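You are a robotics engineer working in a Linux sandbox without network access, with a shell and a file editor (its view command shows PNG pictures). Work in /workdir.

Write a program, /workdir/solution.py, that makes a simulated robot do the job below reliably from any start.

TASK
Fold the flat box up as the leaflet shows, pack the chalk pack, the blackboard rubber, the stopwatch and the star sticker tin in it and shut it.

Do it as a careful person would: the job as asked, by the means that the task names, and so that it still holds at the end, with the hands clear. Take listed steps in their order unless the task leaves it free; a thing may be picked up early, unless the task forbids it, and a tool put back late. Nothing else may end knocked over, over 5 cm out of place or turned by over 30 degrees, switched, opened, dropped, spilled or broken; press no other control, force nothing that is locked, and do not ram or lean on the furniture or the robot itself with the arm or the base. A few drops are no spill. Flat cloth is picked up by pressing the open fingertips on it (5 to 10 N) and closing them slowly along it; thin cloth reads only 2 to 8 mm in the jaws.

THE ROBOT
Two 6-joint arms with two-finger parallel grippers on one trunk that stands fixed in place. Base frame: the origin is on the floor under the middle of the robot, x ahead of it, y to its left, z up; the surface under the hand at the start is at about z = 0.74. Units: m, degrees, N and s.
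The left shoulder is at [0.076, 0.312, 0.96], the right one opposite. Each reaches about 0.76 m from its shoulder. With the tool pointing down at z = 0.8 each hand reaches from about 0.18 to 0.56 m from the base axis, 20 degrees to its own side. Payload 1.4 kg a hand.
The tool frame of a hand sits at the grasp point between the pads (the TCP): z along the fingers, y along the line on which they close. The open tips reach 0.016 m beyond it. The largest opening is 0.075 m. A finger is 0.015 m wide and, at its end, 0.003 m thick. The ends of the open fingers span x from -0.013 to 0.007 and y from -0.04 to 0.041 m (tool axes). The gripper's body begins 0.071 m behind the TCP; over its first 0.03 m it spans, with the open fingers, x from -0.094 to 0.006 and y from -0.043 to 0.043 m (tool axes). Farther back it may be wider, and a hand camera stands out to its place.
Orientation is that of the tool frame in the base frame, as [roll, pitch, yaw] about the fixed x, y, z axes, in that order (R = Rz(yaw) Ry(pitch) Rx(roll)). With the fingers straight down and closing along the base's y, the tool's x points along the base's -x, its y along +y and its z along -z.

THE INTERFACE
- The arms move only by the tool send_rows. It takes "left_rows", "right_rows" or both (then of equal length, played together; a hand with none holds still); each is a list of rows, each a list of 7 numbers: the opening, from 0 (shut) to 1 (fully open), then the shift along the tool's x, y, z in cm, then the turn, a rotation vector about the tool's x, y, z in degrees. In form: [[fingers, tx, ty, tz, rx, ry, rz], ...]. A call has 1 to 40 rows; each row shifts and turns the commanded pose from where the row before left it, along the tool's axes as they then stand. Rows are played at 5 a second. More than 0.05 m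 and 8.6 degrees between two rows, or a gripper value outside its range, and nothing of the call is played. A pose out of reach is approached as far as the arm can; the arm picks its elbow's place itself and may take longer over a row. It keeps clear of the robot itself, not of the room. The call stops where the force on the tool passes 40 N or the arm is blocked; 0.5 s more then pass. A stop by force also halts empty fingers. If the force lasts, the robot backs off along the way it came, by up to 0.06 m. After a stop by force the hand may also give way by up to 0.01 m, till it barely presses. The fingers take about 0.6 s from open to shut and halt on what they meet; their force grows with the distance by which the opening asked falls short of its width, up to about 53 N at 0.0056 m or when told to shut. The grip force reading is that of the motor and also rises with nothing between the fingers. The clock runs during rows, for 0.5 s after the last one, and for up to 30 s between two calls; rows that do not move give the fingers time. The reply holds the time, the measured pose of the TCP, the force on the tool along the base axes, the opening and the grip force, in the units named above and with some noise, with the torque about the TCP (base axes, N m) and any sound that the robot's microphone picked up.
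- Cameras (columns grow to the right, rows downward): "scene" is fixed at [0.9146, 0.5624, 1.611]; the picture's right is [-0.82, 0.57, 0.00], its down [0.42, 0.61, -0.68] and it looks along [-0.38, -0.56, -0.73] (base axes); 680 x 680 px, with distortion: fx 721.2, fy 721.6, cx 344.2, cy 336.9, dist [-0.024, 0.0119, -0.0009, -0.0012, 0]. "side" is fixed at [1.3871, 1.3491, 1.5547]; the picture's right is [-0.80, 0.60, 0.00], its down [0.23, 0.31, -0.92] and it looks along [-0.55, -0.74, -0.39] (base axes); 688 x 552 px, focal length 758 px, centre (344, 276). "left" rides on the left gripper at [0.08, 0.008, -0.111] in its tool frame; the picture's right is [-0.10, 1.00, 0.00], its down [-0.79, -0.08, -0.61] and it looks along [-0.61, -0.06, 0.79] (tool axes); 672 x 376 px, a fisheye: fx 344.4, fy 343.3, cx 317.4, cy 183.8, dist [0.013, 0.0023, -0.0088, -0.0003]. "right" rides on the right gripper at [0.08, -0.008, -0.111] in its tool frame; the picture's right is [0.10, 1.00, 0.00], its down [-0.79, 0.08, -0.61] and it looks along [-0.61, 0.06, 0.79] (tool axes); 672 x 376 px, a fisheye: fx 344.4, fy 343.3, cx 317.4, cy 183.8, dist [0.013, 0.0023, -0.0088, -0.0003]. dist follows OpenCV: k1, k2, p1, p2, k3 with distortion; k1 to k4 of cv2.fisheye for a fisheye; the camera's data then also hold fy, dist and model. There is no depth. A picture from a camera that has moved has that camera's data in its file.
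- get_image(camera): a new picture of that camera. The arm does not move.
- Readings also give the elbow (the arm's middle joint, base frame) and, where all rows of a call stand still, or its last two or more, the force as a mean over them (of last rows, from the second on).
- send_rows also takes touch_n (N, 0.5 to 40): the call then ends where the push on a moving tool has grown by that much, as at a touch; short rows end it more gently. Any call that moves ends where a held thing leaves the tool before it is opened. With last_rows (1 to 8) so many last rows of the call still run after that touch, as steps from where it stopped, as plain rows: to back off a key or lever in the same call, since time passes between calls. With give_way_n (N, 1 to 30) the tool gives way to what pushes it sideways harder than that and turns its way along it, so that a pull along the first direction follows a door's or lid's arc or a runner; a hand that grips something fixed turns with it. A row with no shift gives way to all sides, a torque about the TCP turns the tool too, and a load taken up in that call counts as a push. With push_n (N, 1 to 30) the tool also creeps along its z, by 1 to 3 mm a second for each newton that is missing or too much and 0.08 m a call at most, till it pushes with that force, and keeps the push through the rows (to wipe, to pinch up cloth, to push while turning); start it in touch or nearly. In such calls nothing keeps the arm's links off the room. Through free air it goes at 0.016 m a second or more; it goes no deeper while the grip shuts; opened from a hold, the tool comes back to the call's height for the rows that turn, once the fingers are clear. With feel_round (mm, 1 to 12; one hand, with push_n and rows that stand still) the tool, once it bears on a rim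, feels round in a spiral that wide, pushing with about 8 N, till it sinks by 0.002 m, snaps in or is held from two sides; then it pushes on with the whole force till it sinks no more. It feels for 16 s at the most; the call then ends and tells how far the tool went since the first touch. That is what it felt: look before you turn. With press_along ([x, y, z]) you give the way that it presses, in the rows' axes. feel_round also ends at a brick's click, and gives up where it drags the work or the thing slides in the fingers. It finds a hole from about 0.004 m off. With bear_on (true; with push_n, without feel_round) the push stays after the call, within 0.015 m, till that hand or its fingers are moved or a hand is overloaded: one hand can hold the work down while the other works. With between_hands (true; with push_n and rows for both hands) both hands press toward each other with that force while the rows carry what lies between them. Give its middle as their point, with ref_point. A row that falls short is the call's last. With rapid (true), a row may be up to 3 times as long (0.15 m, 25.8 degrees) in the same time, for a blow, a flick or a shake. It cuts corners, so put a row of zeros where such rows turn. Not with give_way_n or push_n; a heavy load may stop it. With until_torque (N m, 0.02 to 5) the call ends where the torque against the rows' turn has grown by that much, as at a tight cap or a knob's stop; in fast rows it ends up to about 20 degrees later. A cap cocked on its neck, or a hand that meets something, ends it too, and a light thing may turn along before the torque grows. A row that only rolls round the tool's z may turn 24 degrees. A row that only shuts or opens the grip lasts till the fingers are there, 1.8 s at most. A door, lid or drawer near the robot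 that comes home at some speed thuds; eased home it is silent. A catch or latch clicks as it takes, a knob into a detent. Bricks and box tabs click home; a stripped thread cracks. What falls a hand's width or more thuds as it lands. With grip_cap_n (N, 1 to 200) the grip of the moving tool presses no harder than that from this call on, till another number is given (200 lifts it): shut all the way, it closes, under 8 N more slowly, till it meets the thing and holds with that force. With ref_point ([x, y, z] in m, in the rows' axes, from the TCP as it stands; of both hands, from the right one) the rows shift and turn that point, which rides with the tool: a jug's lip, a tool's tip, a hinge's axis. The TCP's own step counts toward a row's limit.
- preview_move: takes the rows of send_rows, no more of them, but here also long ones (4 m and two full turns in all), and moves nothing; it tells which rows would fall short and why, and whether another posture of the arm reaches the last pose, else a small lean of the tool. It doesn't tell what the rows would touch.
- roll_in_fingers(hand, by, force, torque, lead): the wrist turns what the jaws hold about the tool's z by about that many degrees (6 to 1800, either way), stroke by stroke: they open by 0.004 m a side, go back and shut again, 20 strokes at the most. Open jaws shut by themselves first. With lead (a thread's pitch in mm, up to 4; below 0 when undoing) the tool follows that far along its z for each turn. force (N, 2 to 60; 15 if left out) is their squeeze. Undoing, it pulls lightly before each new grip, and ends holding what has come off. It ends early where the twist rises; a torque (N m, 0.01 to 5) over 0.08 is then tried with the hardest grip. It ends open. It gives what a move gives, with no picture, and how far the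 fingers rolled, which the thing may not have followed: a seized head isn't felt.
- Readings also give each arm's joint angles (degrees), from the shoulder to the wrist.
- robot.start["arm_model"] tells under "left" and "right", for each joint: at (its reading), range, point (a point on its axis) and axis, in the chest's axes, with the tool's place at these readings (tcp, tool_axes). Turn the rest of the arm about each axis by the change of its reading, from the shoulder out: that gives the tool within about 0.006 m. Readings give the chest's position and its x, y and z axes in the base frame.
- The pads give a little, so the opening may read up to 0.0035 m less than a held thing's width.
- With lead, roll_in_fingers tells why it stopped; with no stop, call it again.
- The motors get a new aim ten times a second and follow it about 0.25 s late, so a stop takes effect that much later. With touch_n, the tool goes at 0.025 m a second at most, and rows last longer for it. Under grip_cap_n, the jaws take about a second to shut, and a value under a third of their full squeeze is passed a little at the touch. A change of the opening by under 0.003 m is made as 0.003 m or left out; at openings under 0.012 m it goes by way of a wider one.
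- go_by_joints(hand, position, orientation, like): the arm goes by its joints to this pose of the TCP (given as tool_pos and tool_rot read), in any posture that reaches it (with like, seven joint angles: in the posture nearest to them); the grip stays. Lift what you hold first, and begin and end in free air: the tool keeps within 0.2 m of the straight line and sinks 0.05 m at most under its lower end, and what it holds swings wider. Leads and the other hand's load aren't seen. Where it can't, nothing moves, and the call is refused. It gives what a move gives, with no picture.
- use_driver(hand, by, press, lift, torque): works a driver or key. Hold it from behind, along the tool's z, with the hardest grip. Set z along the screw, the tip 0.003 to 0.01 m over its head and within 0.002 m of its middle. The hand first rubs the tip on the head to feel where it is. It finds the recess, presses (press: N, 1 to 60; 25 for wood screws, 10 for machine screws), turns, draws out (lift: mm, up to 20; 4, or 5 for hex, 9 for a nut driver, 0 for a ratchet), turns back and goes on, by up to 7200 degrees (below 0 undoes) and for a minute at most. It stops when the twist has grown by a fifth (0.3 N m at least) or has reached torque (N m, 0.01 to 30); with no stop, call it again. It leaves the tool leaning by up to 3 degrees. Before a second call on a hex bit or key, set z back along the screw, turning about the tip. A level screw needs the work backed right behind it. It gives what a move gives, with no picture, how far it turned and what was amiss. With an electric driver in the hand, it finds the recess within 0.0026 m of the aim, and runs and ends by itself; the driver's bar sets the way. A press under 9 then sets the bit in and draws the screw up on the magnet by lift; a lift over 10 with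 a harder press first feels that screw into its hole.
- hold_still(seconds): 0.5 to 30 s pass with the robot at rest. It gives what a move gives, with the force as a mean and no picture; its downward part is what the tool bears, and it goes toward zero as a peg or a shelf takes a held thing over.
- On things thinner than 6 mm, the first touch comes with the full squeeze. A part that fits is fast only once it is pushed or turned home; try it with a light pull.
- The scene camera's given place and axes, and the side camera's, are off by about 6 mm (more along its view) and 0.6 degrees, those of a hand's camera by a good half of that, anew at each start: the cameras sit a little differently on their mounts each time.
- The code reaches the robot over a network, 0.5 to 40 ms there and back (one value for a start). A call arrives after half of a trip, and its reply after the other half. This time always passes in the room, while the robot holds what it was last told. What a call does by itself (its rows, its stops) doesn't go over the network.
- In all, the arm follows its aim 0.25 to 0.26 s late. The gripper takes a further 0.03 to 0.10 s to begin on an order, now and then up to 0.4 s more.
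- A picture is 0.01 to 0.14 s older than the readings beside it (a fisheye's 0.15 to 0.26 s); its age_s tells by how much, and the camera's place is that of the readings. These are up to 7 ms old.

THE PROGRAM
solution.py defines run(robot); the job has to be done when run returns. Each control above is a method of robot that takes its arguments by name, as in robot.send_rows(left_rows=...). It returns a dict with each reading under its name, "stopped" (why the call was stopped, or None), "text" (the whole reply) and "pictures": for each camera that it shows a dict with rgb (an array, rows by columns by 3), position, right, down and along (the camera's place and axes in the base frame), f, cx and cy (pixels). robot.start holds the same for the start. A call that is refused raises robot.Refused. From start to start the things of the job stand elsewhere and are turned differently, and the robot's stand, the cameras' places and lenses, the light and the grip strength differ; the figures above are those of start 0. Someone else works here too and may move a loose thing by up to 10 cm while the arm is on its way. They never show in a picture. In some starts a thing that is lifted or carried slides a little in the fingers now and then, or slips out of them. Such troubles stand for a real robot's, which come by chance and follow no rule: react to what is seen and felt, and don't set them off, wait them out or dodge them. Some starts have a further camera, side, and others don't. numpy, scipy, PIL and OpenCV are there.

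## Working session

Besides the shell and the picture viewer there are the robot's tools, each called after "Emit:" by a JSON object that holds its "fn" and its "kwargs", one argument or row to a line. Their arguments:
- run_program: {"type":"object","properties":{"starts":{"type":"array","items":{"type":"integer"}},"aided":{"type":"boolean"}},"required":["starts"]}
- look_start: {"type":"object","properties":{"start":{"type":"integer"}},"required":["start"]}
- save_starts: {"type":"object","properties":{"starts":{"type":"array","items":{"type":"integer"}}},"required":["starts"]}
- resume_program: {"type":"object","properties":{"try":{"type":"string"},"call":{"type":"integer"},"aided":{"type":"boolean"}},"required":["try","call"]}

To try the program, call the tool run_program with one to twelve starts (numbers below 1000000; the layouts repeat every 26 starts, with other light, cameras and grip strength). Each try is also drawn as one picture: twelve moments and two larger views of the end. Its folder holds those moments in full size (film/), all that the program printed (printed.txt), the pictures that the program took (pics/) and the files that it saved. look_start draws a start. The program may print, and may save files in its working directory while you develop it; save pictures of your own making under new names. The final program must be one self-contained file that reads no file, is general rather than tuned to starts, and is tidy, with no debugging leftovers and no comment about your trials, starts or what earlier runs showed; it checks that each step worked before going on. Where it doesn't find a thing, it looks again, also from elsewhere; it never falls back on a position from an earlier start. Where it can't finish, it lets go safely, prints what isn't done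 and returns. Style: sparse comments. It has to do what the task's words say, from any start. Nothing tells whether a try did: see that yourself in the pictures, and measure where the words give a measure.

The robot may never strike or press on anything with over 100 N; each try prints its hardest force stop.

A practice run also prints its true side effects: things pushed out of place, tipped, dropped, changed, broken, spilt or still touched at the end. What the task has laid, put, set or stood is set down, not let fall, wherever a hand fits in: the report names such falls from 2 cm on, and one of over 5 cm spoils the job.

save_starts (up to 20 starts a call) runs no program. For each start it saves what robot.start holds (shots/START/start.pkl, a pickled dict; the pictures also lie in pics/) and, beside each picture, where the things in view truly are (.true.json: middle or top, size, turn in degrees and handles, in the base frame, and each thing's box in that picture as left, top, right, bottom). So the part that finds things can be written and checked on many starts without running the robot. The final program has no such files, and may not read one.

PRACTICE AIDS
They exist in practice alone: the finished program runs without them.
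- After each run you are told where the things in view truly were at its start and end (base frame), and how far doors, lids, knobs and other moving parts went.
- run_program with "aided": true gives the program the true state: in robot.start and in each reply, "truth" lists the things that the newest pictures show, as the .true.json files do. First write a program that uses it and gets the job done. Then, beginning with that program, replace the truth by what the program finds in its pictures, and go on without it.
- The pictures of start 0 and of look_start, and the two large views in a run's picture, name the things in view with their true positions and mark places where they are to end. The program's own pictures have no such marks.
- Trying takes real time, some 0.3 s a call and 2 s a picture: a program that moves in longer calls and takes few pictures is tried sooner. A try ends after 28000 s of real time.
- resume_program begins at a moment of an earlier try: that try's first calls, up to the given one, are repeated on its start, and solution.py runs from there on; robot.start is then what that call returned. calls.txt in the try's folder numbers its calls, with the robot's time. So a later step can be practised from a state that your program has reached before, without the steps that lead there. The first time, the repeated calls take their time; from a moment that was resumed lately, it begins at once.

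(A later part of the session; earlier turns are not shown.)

```bash
cd /workdir; ls; wc -l *.py
```

```text
a1.py
a2.py
a3.py
cal0.py
cal14.pkl
core.py
dev.py
devbot.py
e1.py
e10.py
e2.py
e3.py
e4.py
e5.py
e6.py
e7.py
e8.py
e9.py
fit0.py
fit1.py
fit14.pkl
fitcol.py
kin0.py
lib0.py
lib1.py
mock.py
pics
plan.py
runs
scan1.py
scan2.py
scan3.py
scan4.py
scan5.py
sheet.py
shots
show.py
solution.py
start0
steps.py
tl.py
v
    20 a1.py
    28 a2.py
    14 a3.py
    31 cal0.py
   256 core.py
   109 dev.py
    57 devbot.py
    33 e1.py
    14 e10.py
    27 e2.py
    21 e3.py
    30 e4.py
    16 e5.py
    18 e6.py
    32 e7.py
     6 e8.py
    10 e9.py
    92 fit0.py
    34 fit1.py
    53 fitcol.py
    30 kin0.py
    79 lib0.py
    96 lib1.py
    45 mock.py
   191 plan.py
    25 scan1.py
    25 scan2.py
    20 scan3.py
    35 scan4.py
    24 scan5.py
    17 sheet.py
     9 show.py
   938 solution.py
   420 steps.py
    23 tl.py
  2878 total
```

```bash
cd /workdir; cat core.py
```

```text
import heapq

import numpy as np
import cv2
from scipy import ndimage
from scipy.optimize import least_squares
from scipy.spatial.transform import Rotation

X, Y, Z = np.eye(3)
MM = 0.001


def turn(axis, degrees):
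    return spin(np.asarray(axis, float) * np.radians(degrees))


def spin(v):
    return cv2.Rodrigues(np.asarray(v, float))[0]


def unspin(R):
    return Rotation.from_matrix(R).as_rotvec()


def unit(v):
    return v / np.linalg.norm(v, axis=-1, keepdims=True)


def heading(degrees):
    return np.array([np.cos(np.radians(degrees)), np.sin(np.radians(degrees)), 0])


def wrap(degrees, period=360):
    return (degrees + period / 2) % period - period / 2


def attitude(camera, lean=0, toward=0):
    """Fingers down, camera side at one azimuth, then the wrist leaning toward another."""
    upright = np.column_stack([heading(camera), heading(camera - 90), -Z])
    return turn(heading(toward + 90), lean) @ upright


# ---------------------------------------------------------------- arm model

LOW = np.radians([-148, -88, 2, -88, 2, -118])
HIGH = np.radians([173, 118, 175, 88, 178, 118])
UPPER, FORE, CRANK = 0.264, np.hypot(0.245, 0.06), np.arctan2(0.06, 0.245)
WRIST = np.array([0.044, 0, 0.1663])
STIFFNESS = np.array([80, 80, 80, 20, 12, 12.0])
BACKLASH = np.radians([0.2, 0.7, 0.5, 0.3, 0.35, 0.35])
TIP = np.array([0, 0, 0.0145])
SPAN = 0.075


def forward(side, q):
    """TCP, tool axes, and a point on and the axis of each joint; side is 1 for the left arm."""
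    q = np.moveaxis(q, -1, 0)[..., None]
    out = X * np.cos(q[0]) - side * Y * np.sin(q[0])
    across = Y * np.cos(q[0]) + side * X * np.sin(q[0])

    def link(pitch):
        return out * np.cos(pitch) - Z * np.sin(pitch)

    base = 0 * out + [0.06, 0.3 * side, 0.96]
    shoulder = base + 0.02 * out
    elbow = shoulder + UPPER * link(q[1] - np.pi / 2)
    knuckle = elbow + FORE * link(q[1] + q[2] - np.pi / 2 - CRANK)
    pitch = q[1] + q[2] + q[3] - np.pi / 2
    ahead, under = link(pitch), link(pitch + np.pi / 2)
    wrist = knuckle + 0.074 * ahead
    z = ahead * np.sin(q[4]) - side * across * np.cos(q[4])
    y = across * np.sin(q[4]) + side * ahead * np.cos(q[4])
    c, s = np.cos(q[5]), -side * np.sin(q[5])
    R = np.stack([c * under + s * y, c * y - s * under, z], -1)
    points = np.stack([base, shoulder, elbow, knuckle, wrist, wrist], -2)
    axes = np.stack([0 * out - side * Z, across, across, across, -side * under, -side * z], -2)
    return wrist + R @ WRIST, R, points, axes


def inverse(side, p, R):
    """Joint angles and the margin in degrees to the nearest limit, for any stack of poses."""
    d = p - R @ WRIST - [0.06, 0.3 * side, 0.96]
    azimuth = np.arctan2(d[..., 1], d[..., 0])
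    out = np.stack([np.cos(azimuth), np.sin(azimuth), 0 * azimuth], -1)
    across = np.stack([-out[..., 1], out[..., 0], 0 * azimuth], -1)
    x, z = R[..., 0], R[..., 2]
    pitch = np.arctan2(-z[..., 2], (z * out).sum(-1))
    r = np.hypot(d[..., 0], d[..., 1]) - 0.02 - 0.074 * np.cos(pitch)
    h = d[..., 2] + 0.074 * np.sin(pitch)
    cosine = (r * r + h * h - UPPER ** 2 - FORE ** 2) / (2 * UPPER * FORE)
    bend = np.arccos(np.clip(cosine, -1, 1))
    lift = np.arctan2(r, h) - np.arctan2(FORE * np.sin(bend), UPPER + FORE * np.cos(bend))
    under = -out * np.sin(pitch)[..., None] - Z * np.cos(pitch)[..., None]
    roll = np.arctan2((np.cross(z, under) * x).sum(-1), (under * x).sum(-1))
    q = np.stack([-side * azimuth, lift, bend + CRANK, pitch + np.pi / 2 - lift - bend - CRANK,
                  np.arccos(np.clip(-side * (z * across).sum(-1), -1, 1)), -side * roll], -1)
    margin = np.degrees(np.minimum(q - LOW, HIGH - q).min(-1))
    stretch = np.where(cosine < 1, np.degrees(bend) - 20, -20 - 200 * (cosine - 1))
    return q, np.minimum(margin, stretch)


def push_torques(side, q, point, force):
    _, _, points, axes = forward(side, q)
    return (np.cross(point[..., None, :] - points, force[..., None, :]) * axes).sum(-1)


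def weight_torques(side, q):
    p, R, points, axes = forward(side, q)
    centres = np.concatenate([(points[..., 1:5, :] + points[..., 2:, :]) / 2, (p + R @ [-0.04, 0, -0.09])[..., None, :]], -2)
    levers = (np.cross(centres[..., None, :, :] - points[..., None, :], -Z) * axes[..., None, :]).sum(-1)
    return np.triu(levers, -1) @ (9.81 * np.array([1.3, 1.0, 0.45, 0.4, 0.8]))


class Aim:
    """Where the tool's point `at` is to be, with the opening and the force to push with."""

    def __init__(self, p, R, width=0.0, force=(0, 0, 0), at=TIP):
        self.p, self.R, self.width = np.array(p, float), R, width
        self.force, self.at = np.array(force, float), np.array(at, float)

    @property
    def tcp(self):
        return self.p - self.R @ self.at

    def but(self, by=(0, 0, 0), **changes):
        fields = dict(vars(self), **changes)
        return Aim(**dict(fields, p=fields['p'] + np.asarray(by)))

    def toward(self, goal, step, degrees):
        start = self.tcp + self.R @ goal.at
        w = unspin(self.R.T @ goal.R)
        n = int(np.ceil(max(np.linalg.norm(goal.p - start) / step, np.degrees(np.linalg.norm(w)) / degrees,
                            np.linalg.norm(goal.force - self.force) / 6, 0.5)))
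        return [Aim(start + (goal.p - start) * t, self.R @ spin(w * t), self.width + (goal.width - self.width) * t,
                    self.force + (goal.force - self.force) * t, goal.at) for t in np.arange(1, n + 1) / n]


class Arm:
    def __init__(self, bot, name):
        self.bot, self.name = bot, name
        self.side = 1 if name == 'left' else -1
        self.errors = np.zeros(18)
        self.adopt(self.width)

    def read(self, key):
        return np.array(self.bot.reply[f'{self.name}_{key}'])

    @property
    def width(self):
        return float(self.read('grip_width'))

    def read_pose(self):
        return self.read('tool_pos'), Rotation.from_euler('xyz', self.read('tool_rot'), degrees=True).as_matrix()

    def joints(self):
        return inverse(self.side, *self.read_pose())[0]

    def offsets(self, q):
        return self.errors[:6] + self.errors[12:] * weight_torques(self.side, q)

    def pose(self):
        q = self.joints()
        return forward(self.side, q + self.offsets(q))[:2]

    def tip(self, at=TIP):
        p, R = self.pose()
        return p + R @ at

    def adopt(self, width):
        """Take the measured pose as the commanded one, as the robot does after a stop."""
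        self.q, self.slack, self.bias = self.joints(), np.zeros(6), np.zeros(6)
        self.command = self.read_pose()
        self.aim = Aim(self.tip(), self.pose()[1], width)

    def motor_joints(self, q):
        return q - self.offsets(q - self.errors[:6])

    def command_for(self, aim):
        true = inverse(self.side, aim.tcp, aim.R)[0]
        q = self.motor_joints(true)
        self.slack = np.clip(self.slack + (q - self.q) / np.radians(0.25), -1, 1)
        self.q, self.aim = q, aim
        torques = push_torques(self.side, true, aim.p, aim.force)
        return forward(self.side, q + self.slack * BACKLASH + self.bias + torques / STIFFNESS)[:2]

    def trace(self, aims, step, degrees):
        path = [self.aim]
        for aim in aims:
            path += path[-1].toward(aim, step, degrees)
        return path[1:]

    def move(self, *aims, **options):
        return self.bot.move({self: aims}, **options)

    def follow(self, *aims, stride=2, most=8, **options):
        """Move in short calls, leaning against whatever holds the soft joints back, by up to `most` N."""
        cap = most * np.array([0.5, 0.5, 0.4, 0.25, 0.18, 0.06]) / STIFFNESS
        for i in range(0, len(aims), stride):
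            if not self.move(*aims[i:i + stride], **options):
                return False
            self.bias = np.clip(self.bias + 0.7 * (self.q - self.joints()), -cap, cap)
        return True

    def relax(self):
        self.bias = np.zeros(6)

    def jump(self, aim):
        q = self.motor_joints(inverse(self.side, aim.tcp, aim.R)[0])
        p, R = forward(self.side, q)[:2]
        self.bot.call('go_by_joints', hand=self.name, position=p.tolist(),
                      orientation=Rotation.from_matrix(R).as_euler('xyz', degrees=True).tolist(),
                      like=np.insert(np.degrees(q), 2, 0).tolist())
        self.q, self.slack, self.command = q, np.zeros(6), (p, R)
        self.aim = aim.but(width=self.aim.width, force=np.zeros(3))


class Bot:
    def __init__(self, robot):
        self.robot, self.reply = robot, robot.start
        self.left, self.right = Arm(self, 'left'), Arm(self, 'right')

    def call(self, control, **arguments):
        reply = getattr(self.robot, control)(**arguments)
        if 'left_tool_pos' in reply:
            self.reply = reply
        return reply

    def wait(self, seconds):
        while seconds >= 0.5:
            self.call('hold_still', seconds=float(min(seconds, 30)))
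            seconds -= 30

    def rows(self, paths):
        rows = {arm: [] for arm in paths}
        for i in range(max(map(len, paths.values()))):
            goals = {arm: arm.command_for(path[min(i, len(path) - 1)]) for arm, path in paths.items()}
            steps = {arm: (p - arm.command[0], unspin(arm.command[1].T @ R)) for arm, (p, R) in goals.items()}
            n = int(np.ceil(max(max(np.linalg.norm(d) / 0.048, np.linalg.norm(w) / 0.145, 1) for d, w in steps.values())))
            for arm, (d, w) in steps.items():
                for _ in range(n):
                    p, R = arm.command
                    grip = float(np.clip(arm.aim.width / SPAN, 0, 1))
                    rows[arm].append([grip, *(100 * R.T @ d / n).tolist(), *np.degrees(w / n).tolist()])
                    arm.command = p + d / n, R @ spin(w / n)
        return rows

    def move(self, aims, step=0.02, degrees=6, **options):
        rows = self.rows({arm: arm.trace(path, step, degrees) for arm, path in aims.items()})
        for i in range(0, max(map(len, rows.values())), 40):
            part = {f'{arm.name}_rows': r[i:i + 40] for arm, r in rows.items()}
            self.check(part)
            if self.call('send_rows', **part, **options)['stopped']:
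                for arm in rows:
                    arm.adopt(arm.aim.width)
                return False
        return True
```

```bash
cd /workdir; cat plan.py; cat devbot.py
```

```text
# ---------------------------------------------------------------- the box

TABLE = 0.74


def _panels():
    panels = {
        'base': (None, None, 0, (-101.5, 101.5, -86.5, 86.5)),
        'front': ('base', -Y, 86.5, (-101.5, 101.5, -135.6, -86.5)),
        'top': ('front', -Y, 135.6, (-98.5, 98.5, -142.4, -135.6)),
        'inner': ('top', -Y, 142.4, (-98.5, 98.5, -190.5, -142.4)),
        'back': ('base', Y, 86.5, (-101.5, 101.5, 86.5, 136.1)),
        'lid': ('back', Y, 136.1, (-97.5, 97.5, 136.1, 298.5)),
        'tuck': ('lid', Y, 298.5, (-92, 92, 298.5, 338.5)),
    }
    for s, side in ((-1, 'left'), (1, 'right')):
        def span(a, b):
            return tuple(sorted((s * a, s * b)))
        panels[f'{side} side'] = ('base', s * X, 101.5, span(101.5, 150.8) + (-83.2, 83.2))
        panels[f'{side} front ear'] = (f'{side} side', -Y, 83.2, span(104.5, 150) + (-142, -83.2))
        panels[f'{side} back ear'] = (f'{side} side', Y, 83.2, span(104.5, 150) + (83.2, 138))
        panels[f'{side} wing'] = ('lid', s * X, 97.5, span(97.5, 137.8) + (150, 285))
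    return panels


PANELS = _panels()  # parent, way out from the crease, the crease's distance, extent in the flat blank (mm)
MID = 1.4


class Box:
    """The blank's pose and its folds. Points are given in mm as they lie in the flat blank."""

    def __init__(self, origin, yaw, angles=None):
        self.origin, self.yaw = np.array(origin, float), yaw
        self.angles = dict(angles or dict.fromkeys(PANELS, 0.0))
        self.R = turn(Z, yaw)
        self.frames = {'base': (self.R, self.origin)}

    def folded(self, angles):
        return Box(self.origin, self.yaw, {**self.angles, **angles})

    def frame(self, name):
        if name not in self.frames:
            parent, out, distance, _ = PANELS[name]
            R, t = self.frame(parent)
            crease = (out * distance + MID * Z) * MM
            fold = turn(np.cross(out, Z), self.angles[name])
            self.frames[name] = R @ fold, t + R @ (crease - fold @ crease)
        return self.frames[name]

    def point(self, p, name='base'):
        R, t = self.frame(name)
        return t + np.asarray(p, float) @ R.T * MM

    def local(self, p, name='base'):
        R, t = self.frame(name)
        return (p - t) @ R / MM

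    def aim(self, p, R, width=0, force=(0, 0, 0), name='base', at=TIP):
        axes = self.frame(name)[0]
        return Aim(self.point(p, name), axes @ R, width * MM, axes @ np.asarray(force, float), at)

    def distance(self, points, skip=()):
        nearest = np.full(points.shape[:-1], 1e3)
        for name, (_, _, _, (x0, x1, y0, y1)) in PANELS.items():
            if name not in skip and self.frame(name)[0][2, 2] < 0.99:
                p = self.local(points, name)
                nearest = np.minimum(nearest, np.linalg.norm(p - np.clip(p, [x0, y0, 0], [x1, y1, 3]), axis=-1))
        return nearest * MM


# ---------------------------------------------------------------- room to move

FINGER_BALLS = np.array([[0, 2, 9, 5], [-14, 3, -3, 5], [0, 3, -5, 6], [-27, 5, -16, 7], [-6, 6, -20, 11], [-43, 8, -30, 10],
                         [-12, 12, -40, 14], [-38, 12, -46, 14], [-60, 11, -45, 12], [-76, 11, -58, 16]]) * MM
HAND_BALLS = np.array([[-72, 22, -78, 25], [-72, -22, -78, 25], [-18, 22, -78, 25], [-18, -22, -78, 25],
                       [-44, 0, -120, 33], [85, 0, -122, 22], [40, 0, -115, 14], [-44, 0, -166, 37]]) * MM
RADII = np.r_[FINGER_BALLS[:, 3], FINGER_BALLS[:, 3], HAND_BALLS[:, 3], 0.035, 0.03, 0.045, 0.03, 0.034, 0.038, 0.045]
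FINGERS = slice(0, 20)
BEHIND_FINGERS = slice(20, None)
HAND = slice(0, 30)


def arm_balls(side, q, width):
    p, R, joints, axes = forward(side, q)
    finger = FINGER_BALLS[:, :3] + width[..., None, None] / 2 * Y
    hand = np.concatenate([finger, finger * [1, -1, 1], HAND_BALLS[:, :3] + 0 * p[..., None, :]], -2)
    elbow, knuckle, wrist = (joints[..., [j], :] for j in (2, 3, 4))
    motor = side * axes[..., [4], :]
    links = [wrist + 0.069 * motor, (wrist + knuckle) / 2 + 0.062 * motor]
    links += [knuckle + (elbow - knuckle) * t for t in (0, 0.25, 0.5, 0.75, 1)]
    return np.concatenate([p[..., None, :] + hand @ np.swapaxes(R, -1, -2), *links], -2)


class Sweep:
    """An arm at many aims, as balls. The robot guards itself by the commanded pose, so that one is kept too."""

    def __init__(self, arm, aims):
        p, tcp, R, width, force = (np.array([getattr(aim, name) for aim in aims])
                                   for name in ('p', 'tcp', 'R', 'width', 'force'))
        q, margin = inverse(arm.side, tcp, R)
        commanded = arm.motor_joints(q) + push_torques(arm.side, q, p, force) / STIFFNESS
        self.balls, self.commanded = arm_balls(arm.side, q, width), arm_balls(arm.side, commanded, width)
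        x, y, z = np.moveaxis(self.commanded[:, HAND], -1, 0)
        beam = np.hypot(np.maximum(x - 0.164, 0), np.maximum(z - 0.852, 0))
        post = np.hypot(np.maximum(np.hypot(x - 0.06, np.abs(y) - 0.3) - 0.052, 0), np.maximum(z - 0.99, 0))
        body = (np.minimum(beam, post) - RADII[HAND]).min(-1) - 0.005
        table = (self.balls[..., 2] - RADII)[:, BEHIND_FINGERS].min(-1) - TABLE
        limits = np.degrees(np.minimum(commanded - LOW, HIGH - commanded).min(-1))
        joints = np.min([margin + 8, limits, 152 - np.degrees(commanded[:, 2])], 0) * 0.002
        self.room = np.min([body, table, joints], 0)

    def gap_to(self, other):
        ours, theirs = self.commanded, other.commanded.reshape(-1, 3)
        squares = (ours ** 2).sum(-1)[..., None] + (theirs ** 2).sum(-1) - 2 * ours @ theirs.T
        return ((np.sqrt(np.maximum(squares, 0)) - np.tile(RADII, len(other.room))).min(-1) - RADII).min(-1)

    def gap_from(self, obstacle, part=HAND, **options):
        return (obstacle.distance(self.balls[:, part], **options) - RADII[part]).min(-1)


class GiveUp(Exception):
    pass


def joint_line(arm, start, goal):
    q0, q1 = (inverse(arm.side, aim.tcp, aim.R)[0] for aim in (start, goal))
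    n = int(np.degrees(np.abs(q1 - q0) * [1.4, 1.4, 1.4, 1, 1, 1]).max() / 7) + 1
    p, R = forward(arm.side, q0 + (q1 - q0) * np.linspace(0, 1, n + 1)[:, None])[:2]
    return [Aim(*pose, goal.width, at=np.zeros(3)) for pose in zip(p, R)]


def parking(arm):
    base = np.array([0.06, 0.3 * arm.side, 0])
    turns = -arm.side * np.array([-25, 5, 35, 60])
    return [Aim(base + reach * heading(a) + 0.93 * Z, attitude(a + 180, 20, a + 180), arm.aim.width)
            for a, reach in zip(turns, (0.31, 0.31, 0.33, 0.38))]


def shortfall(room, tight_start, tight_end):
    """How far a path comes too near to things, allowing for ends that are meant to be near them."""
    need, ramp = np.full(len(room), 0.015), 0.003 * np.arange(len(room)) - 0.004
    if tight_start:
        need = np.minimum(need, room[0] + ramp)
    if tight_end:
        need = np.minimum(need, room[-1] + ramp[::-1])
    return max(0, (need - room).max())


def travel(bot, goals, obstacles):
    """Take one or both hands to their goals through free air; the other one steps aside if it has to."""
    arms = bot.left, bot.right
    stops = [[arm.aim, goals.get(arm, arm.aim)] + parking(arm) for arm in arms]
    for arm, own in zip(arms, stops):
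        own += [aim.but(Z * (0.93 - aim.p[2])) for aim in own[:2] if aim.p[2] < 0.9]
    still = [[Sweep(arm, [aim]) for aim in own] for arm, own in zip(arms, stops)]
    lines = {}

    def cost(k, a, b, other):
        if (k, a, b) not in lines:
            line = joint_line(arms[k], stops[k][a], stops[k][b])
            sweep = Sweep(arms[k], line)
            room = np.min([sweep.room + 0.015, sweep.balls[:, FINGERS, 2].min(-1) - TABLE - 0.02]
                          + [sweep.gap_from(thing) for thing in obstacles], 0)
            lines[k, a, b] = line, sweep, room
        line, sweep, room = lines[k, a, b]
        gap = sweep.gap_to(still[1 - k][other])
        begins = a == 0 and (other == 0 or other == 1 and arms[1 - k] not in goals)
        ends = b == 1 and (other == 1 or other == 0 and arms[1 - k] not in goals)
        return 4 + len(line) + 1e4 * max(shortfall(room, a < 2, b < 2), shortfall(gap, begins, ends))

    queue, seen = [(0, (0, 0), [])], set()
    while True:
        total, state, legs = heapq.heappop(queue)
        if all(at == 1 or arm not in goals for arm, at in zip(arms, state)):
            break
        if state not in seen:
            seen.add(state)
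            for k in (0, 1):
                for b in range(1, len(stops[k])):
                    after = (b, state[1]) if k == 0 else (state[0], b)
                    if after not in seen:
                        heapq.heappush(queue, (total + cost(k, state[k], b, state[1 - k]), after, legs + [(k, state[k], b)]))
    if total > 220:
        raise GiveUp('no free way for the arms')
    for k, a, b in legs:
        if not arms[k].move(*lines[k, a, b][0][1:], step=0.045, degrees=8):
            raise GiveUp('an arm met something on its way')
        arms[k].aim = stops[k][b].but(force=np.zeros(3))

import pickle
SHORT={'left side':'Ls','right side':'Rs','left front ear':'LF','right front ear':'RF','left back ear':'LB','right back ear':'RB','front wall':'F','wall top':'T','inner wall':'I','back wall':'B','lid':'lid','lid flap':'tuck','left lid wing':'Lw','right lid wing':'Rw'}
NAME={'front wall':'front','wall top':'top','inner wall':'inner','back wall':'back','lid flap':'tuck','left lid wing':'left wing','right lid wing':'right wing'}
I=lambda v:'('+','.join('%d'%round(x) for x in v)+')'
class Dev(Bot):
    def __init__(s,robot,n,base=0,run=None):
        s.n=base;s.states={};s.log=[];s.angles={};s.robot=robot
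        s.reply=robot.start if 'left_tool_pos' in robot.start else robot.hold_still(seconds=.5)
        s.note(s.reply)
        s.left,s.right=Arm(s,'left'),Arm(s,'right')
        cal=pickle.load(open(f'/workdir/cal{n}.pkl','rb'))
        for a in(s.left,s.right): a.errors=cal[a.name];a.adopt(a.width if a.width>.004 else 0)
        s.locate()
        if run and not mock(robot):
            s.states={k:v for k,v in pickle.load(open(f'/workdir/runs/{run}/state.pkl','rb')).items() if k<=base}
            for a,(c,aim,q,sl) in zip((s.left,s.right),s.states[base]): a.command,a.aim,a.q,a.slack=c,Aim(**aim),q,sl
    def keep(s):
        if hasattr(s,'left'): s.states[s.n]=[(a.command,vars(a.aim),a.q,a.slack) for a in(s.left,s.right)]
    def note(s,r):
        s.truth={x['name']:x for x in r.get('truth',[])}
        if 'flat box' in s.truth: s.tbox=s.truth['flat box']
    def call(s,control,**kw):
        r=Bot.call(s,control,**kw);s.n+=control!='preview_move' or PREVIEW_COUNTS
        old=np.array(s.tbox['centre'])
        if r.get('truth'): s.note(r)
        if np.linalg.norm(old-s.tbox['centre'])>.005: print('  box moved',s.n,I(s.inbox(np.array(s.tbox['centre']))),*[I(s.inbox(a.tip())) for a in(s.left,s.right)])
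        if r.get('stopped'): print('  stopped',s.n,r['stopped'])
        return r
    def check(s,part):
        t=s.call('preview_move',**part)['text']
        if 'short' in t: raise Exception(('SHORT',s.n,t[t.index('('):][:110],t[:40]))
    def locate(s):
        t=s.truth;s.o=np.array(s.tbox['centre']);s.o[2]=.74;s.yaw=s.tbox['yaw']
        if 'flat box back wall' in t and 'flat box front wall' in t:
            d=np.array(t['flat box back wall']['pivot'])-t['flat box front wall']['pivot'];s.yaw=np.degrees(np.arctan2(d[1],d[0]))-90
        s.B=turn(Z,s.yaw)
        s.box=Box(s.o,s.yaw,s.box.angles if hasattr(s,'box') else None).folded({NAME.get(k,k):t['flat box '+k]['now'] for k in SHORT if 'flat box '+k in t and not mock(s.robot)})
    def A(s,p,R,w=0,F=(0,0,0),side=0):
        at=TIP if side==0 else TIP+Y*side*w/2000
        return Aim(s.o+s.B@np.array(p,float)/1000,s.B@R,w/1000,s.B@np.array(F,float),at)
    def inbox(s,p): return 1000*s.B.T@(p-s.o)
    def ang(s,k):
        k={v:n for n,v in SHORT.items()}[k];return s.truth.get('flat box '+k,{'now':np.nan})['now']
    def st(s,tag='',*arms):
        s.keep();t=s.truth;out=f"{tag} #{s.n} t{s.reply['time_s']:.0f}"
        if 'flat box' in t: out+=f" box{I(s.inbox(np.array(t['flat box']['centre'])))} {wrap(t['flat box']['yaw']-s.yaw):.0f} t{t['flat box']['tilt']}"
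        out+=' '+' '.join(f"{v}={t['flat box '+k]['now']:.0f}" for k,v in SHORT.items() if 'flat box '+k in t and abs(t['flat box '+k]['now'])>1.6)
        for h in arms: out+=f" |{h.name[0]} {I(s.inbox(h.tip(h.aim.at)))} e{I(1000*s.B.T@(h.tip(h.aim.at)-h.aim.p))} F{I(s.B.T@h.read('ft_force'))} w{1000*h.width:.0f}"
        print(out)
    def pic(s,cam,tag=''):
        p=s.call('get_image',camera=cam)['pictures'][cam]
        s.log.append(dict(n=s.n,cam=cam,pic=p,truth=s.truth,tag=tag,read={k:v for k,v in s.reply.items() if k not in('pictures','truth','text')}))
        return p
    def dump(s): pickle.dump(s.log,open('log.pkl','wb'));pickle.dump(s.states,open('state.pkl','wb'))
PREVIEW_COUNTS=True
def mock(r): return type(r).__name__=='Mock'
```

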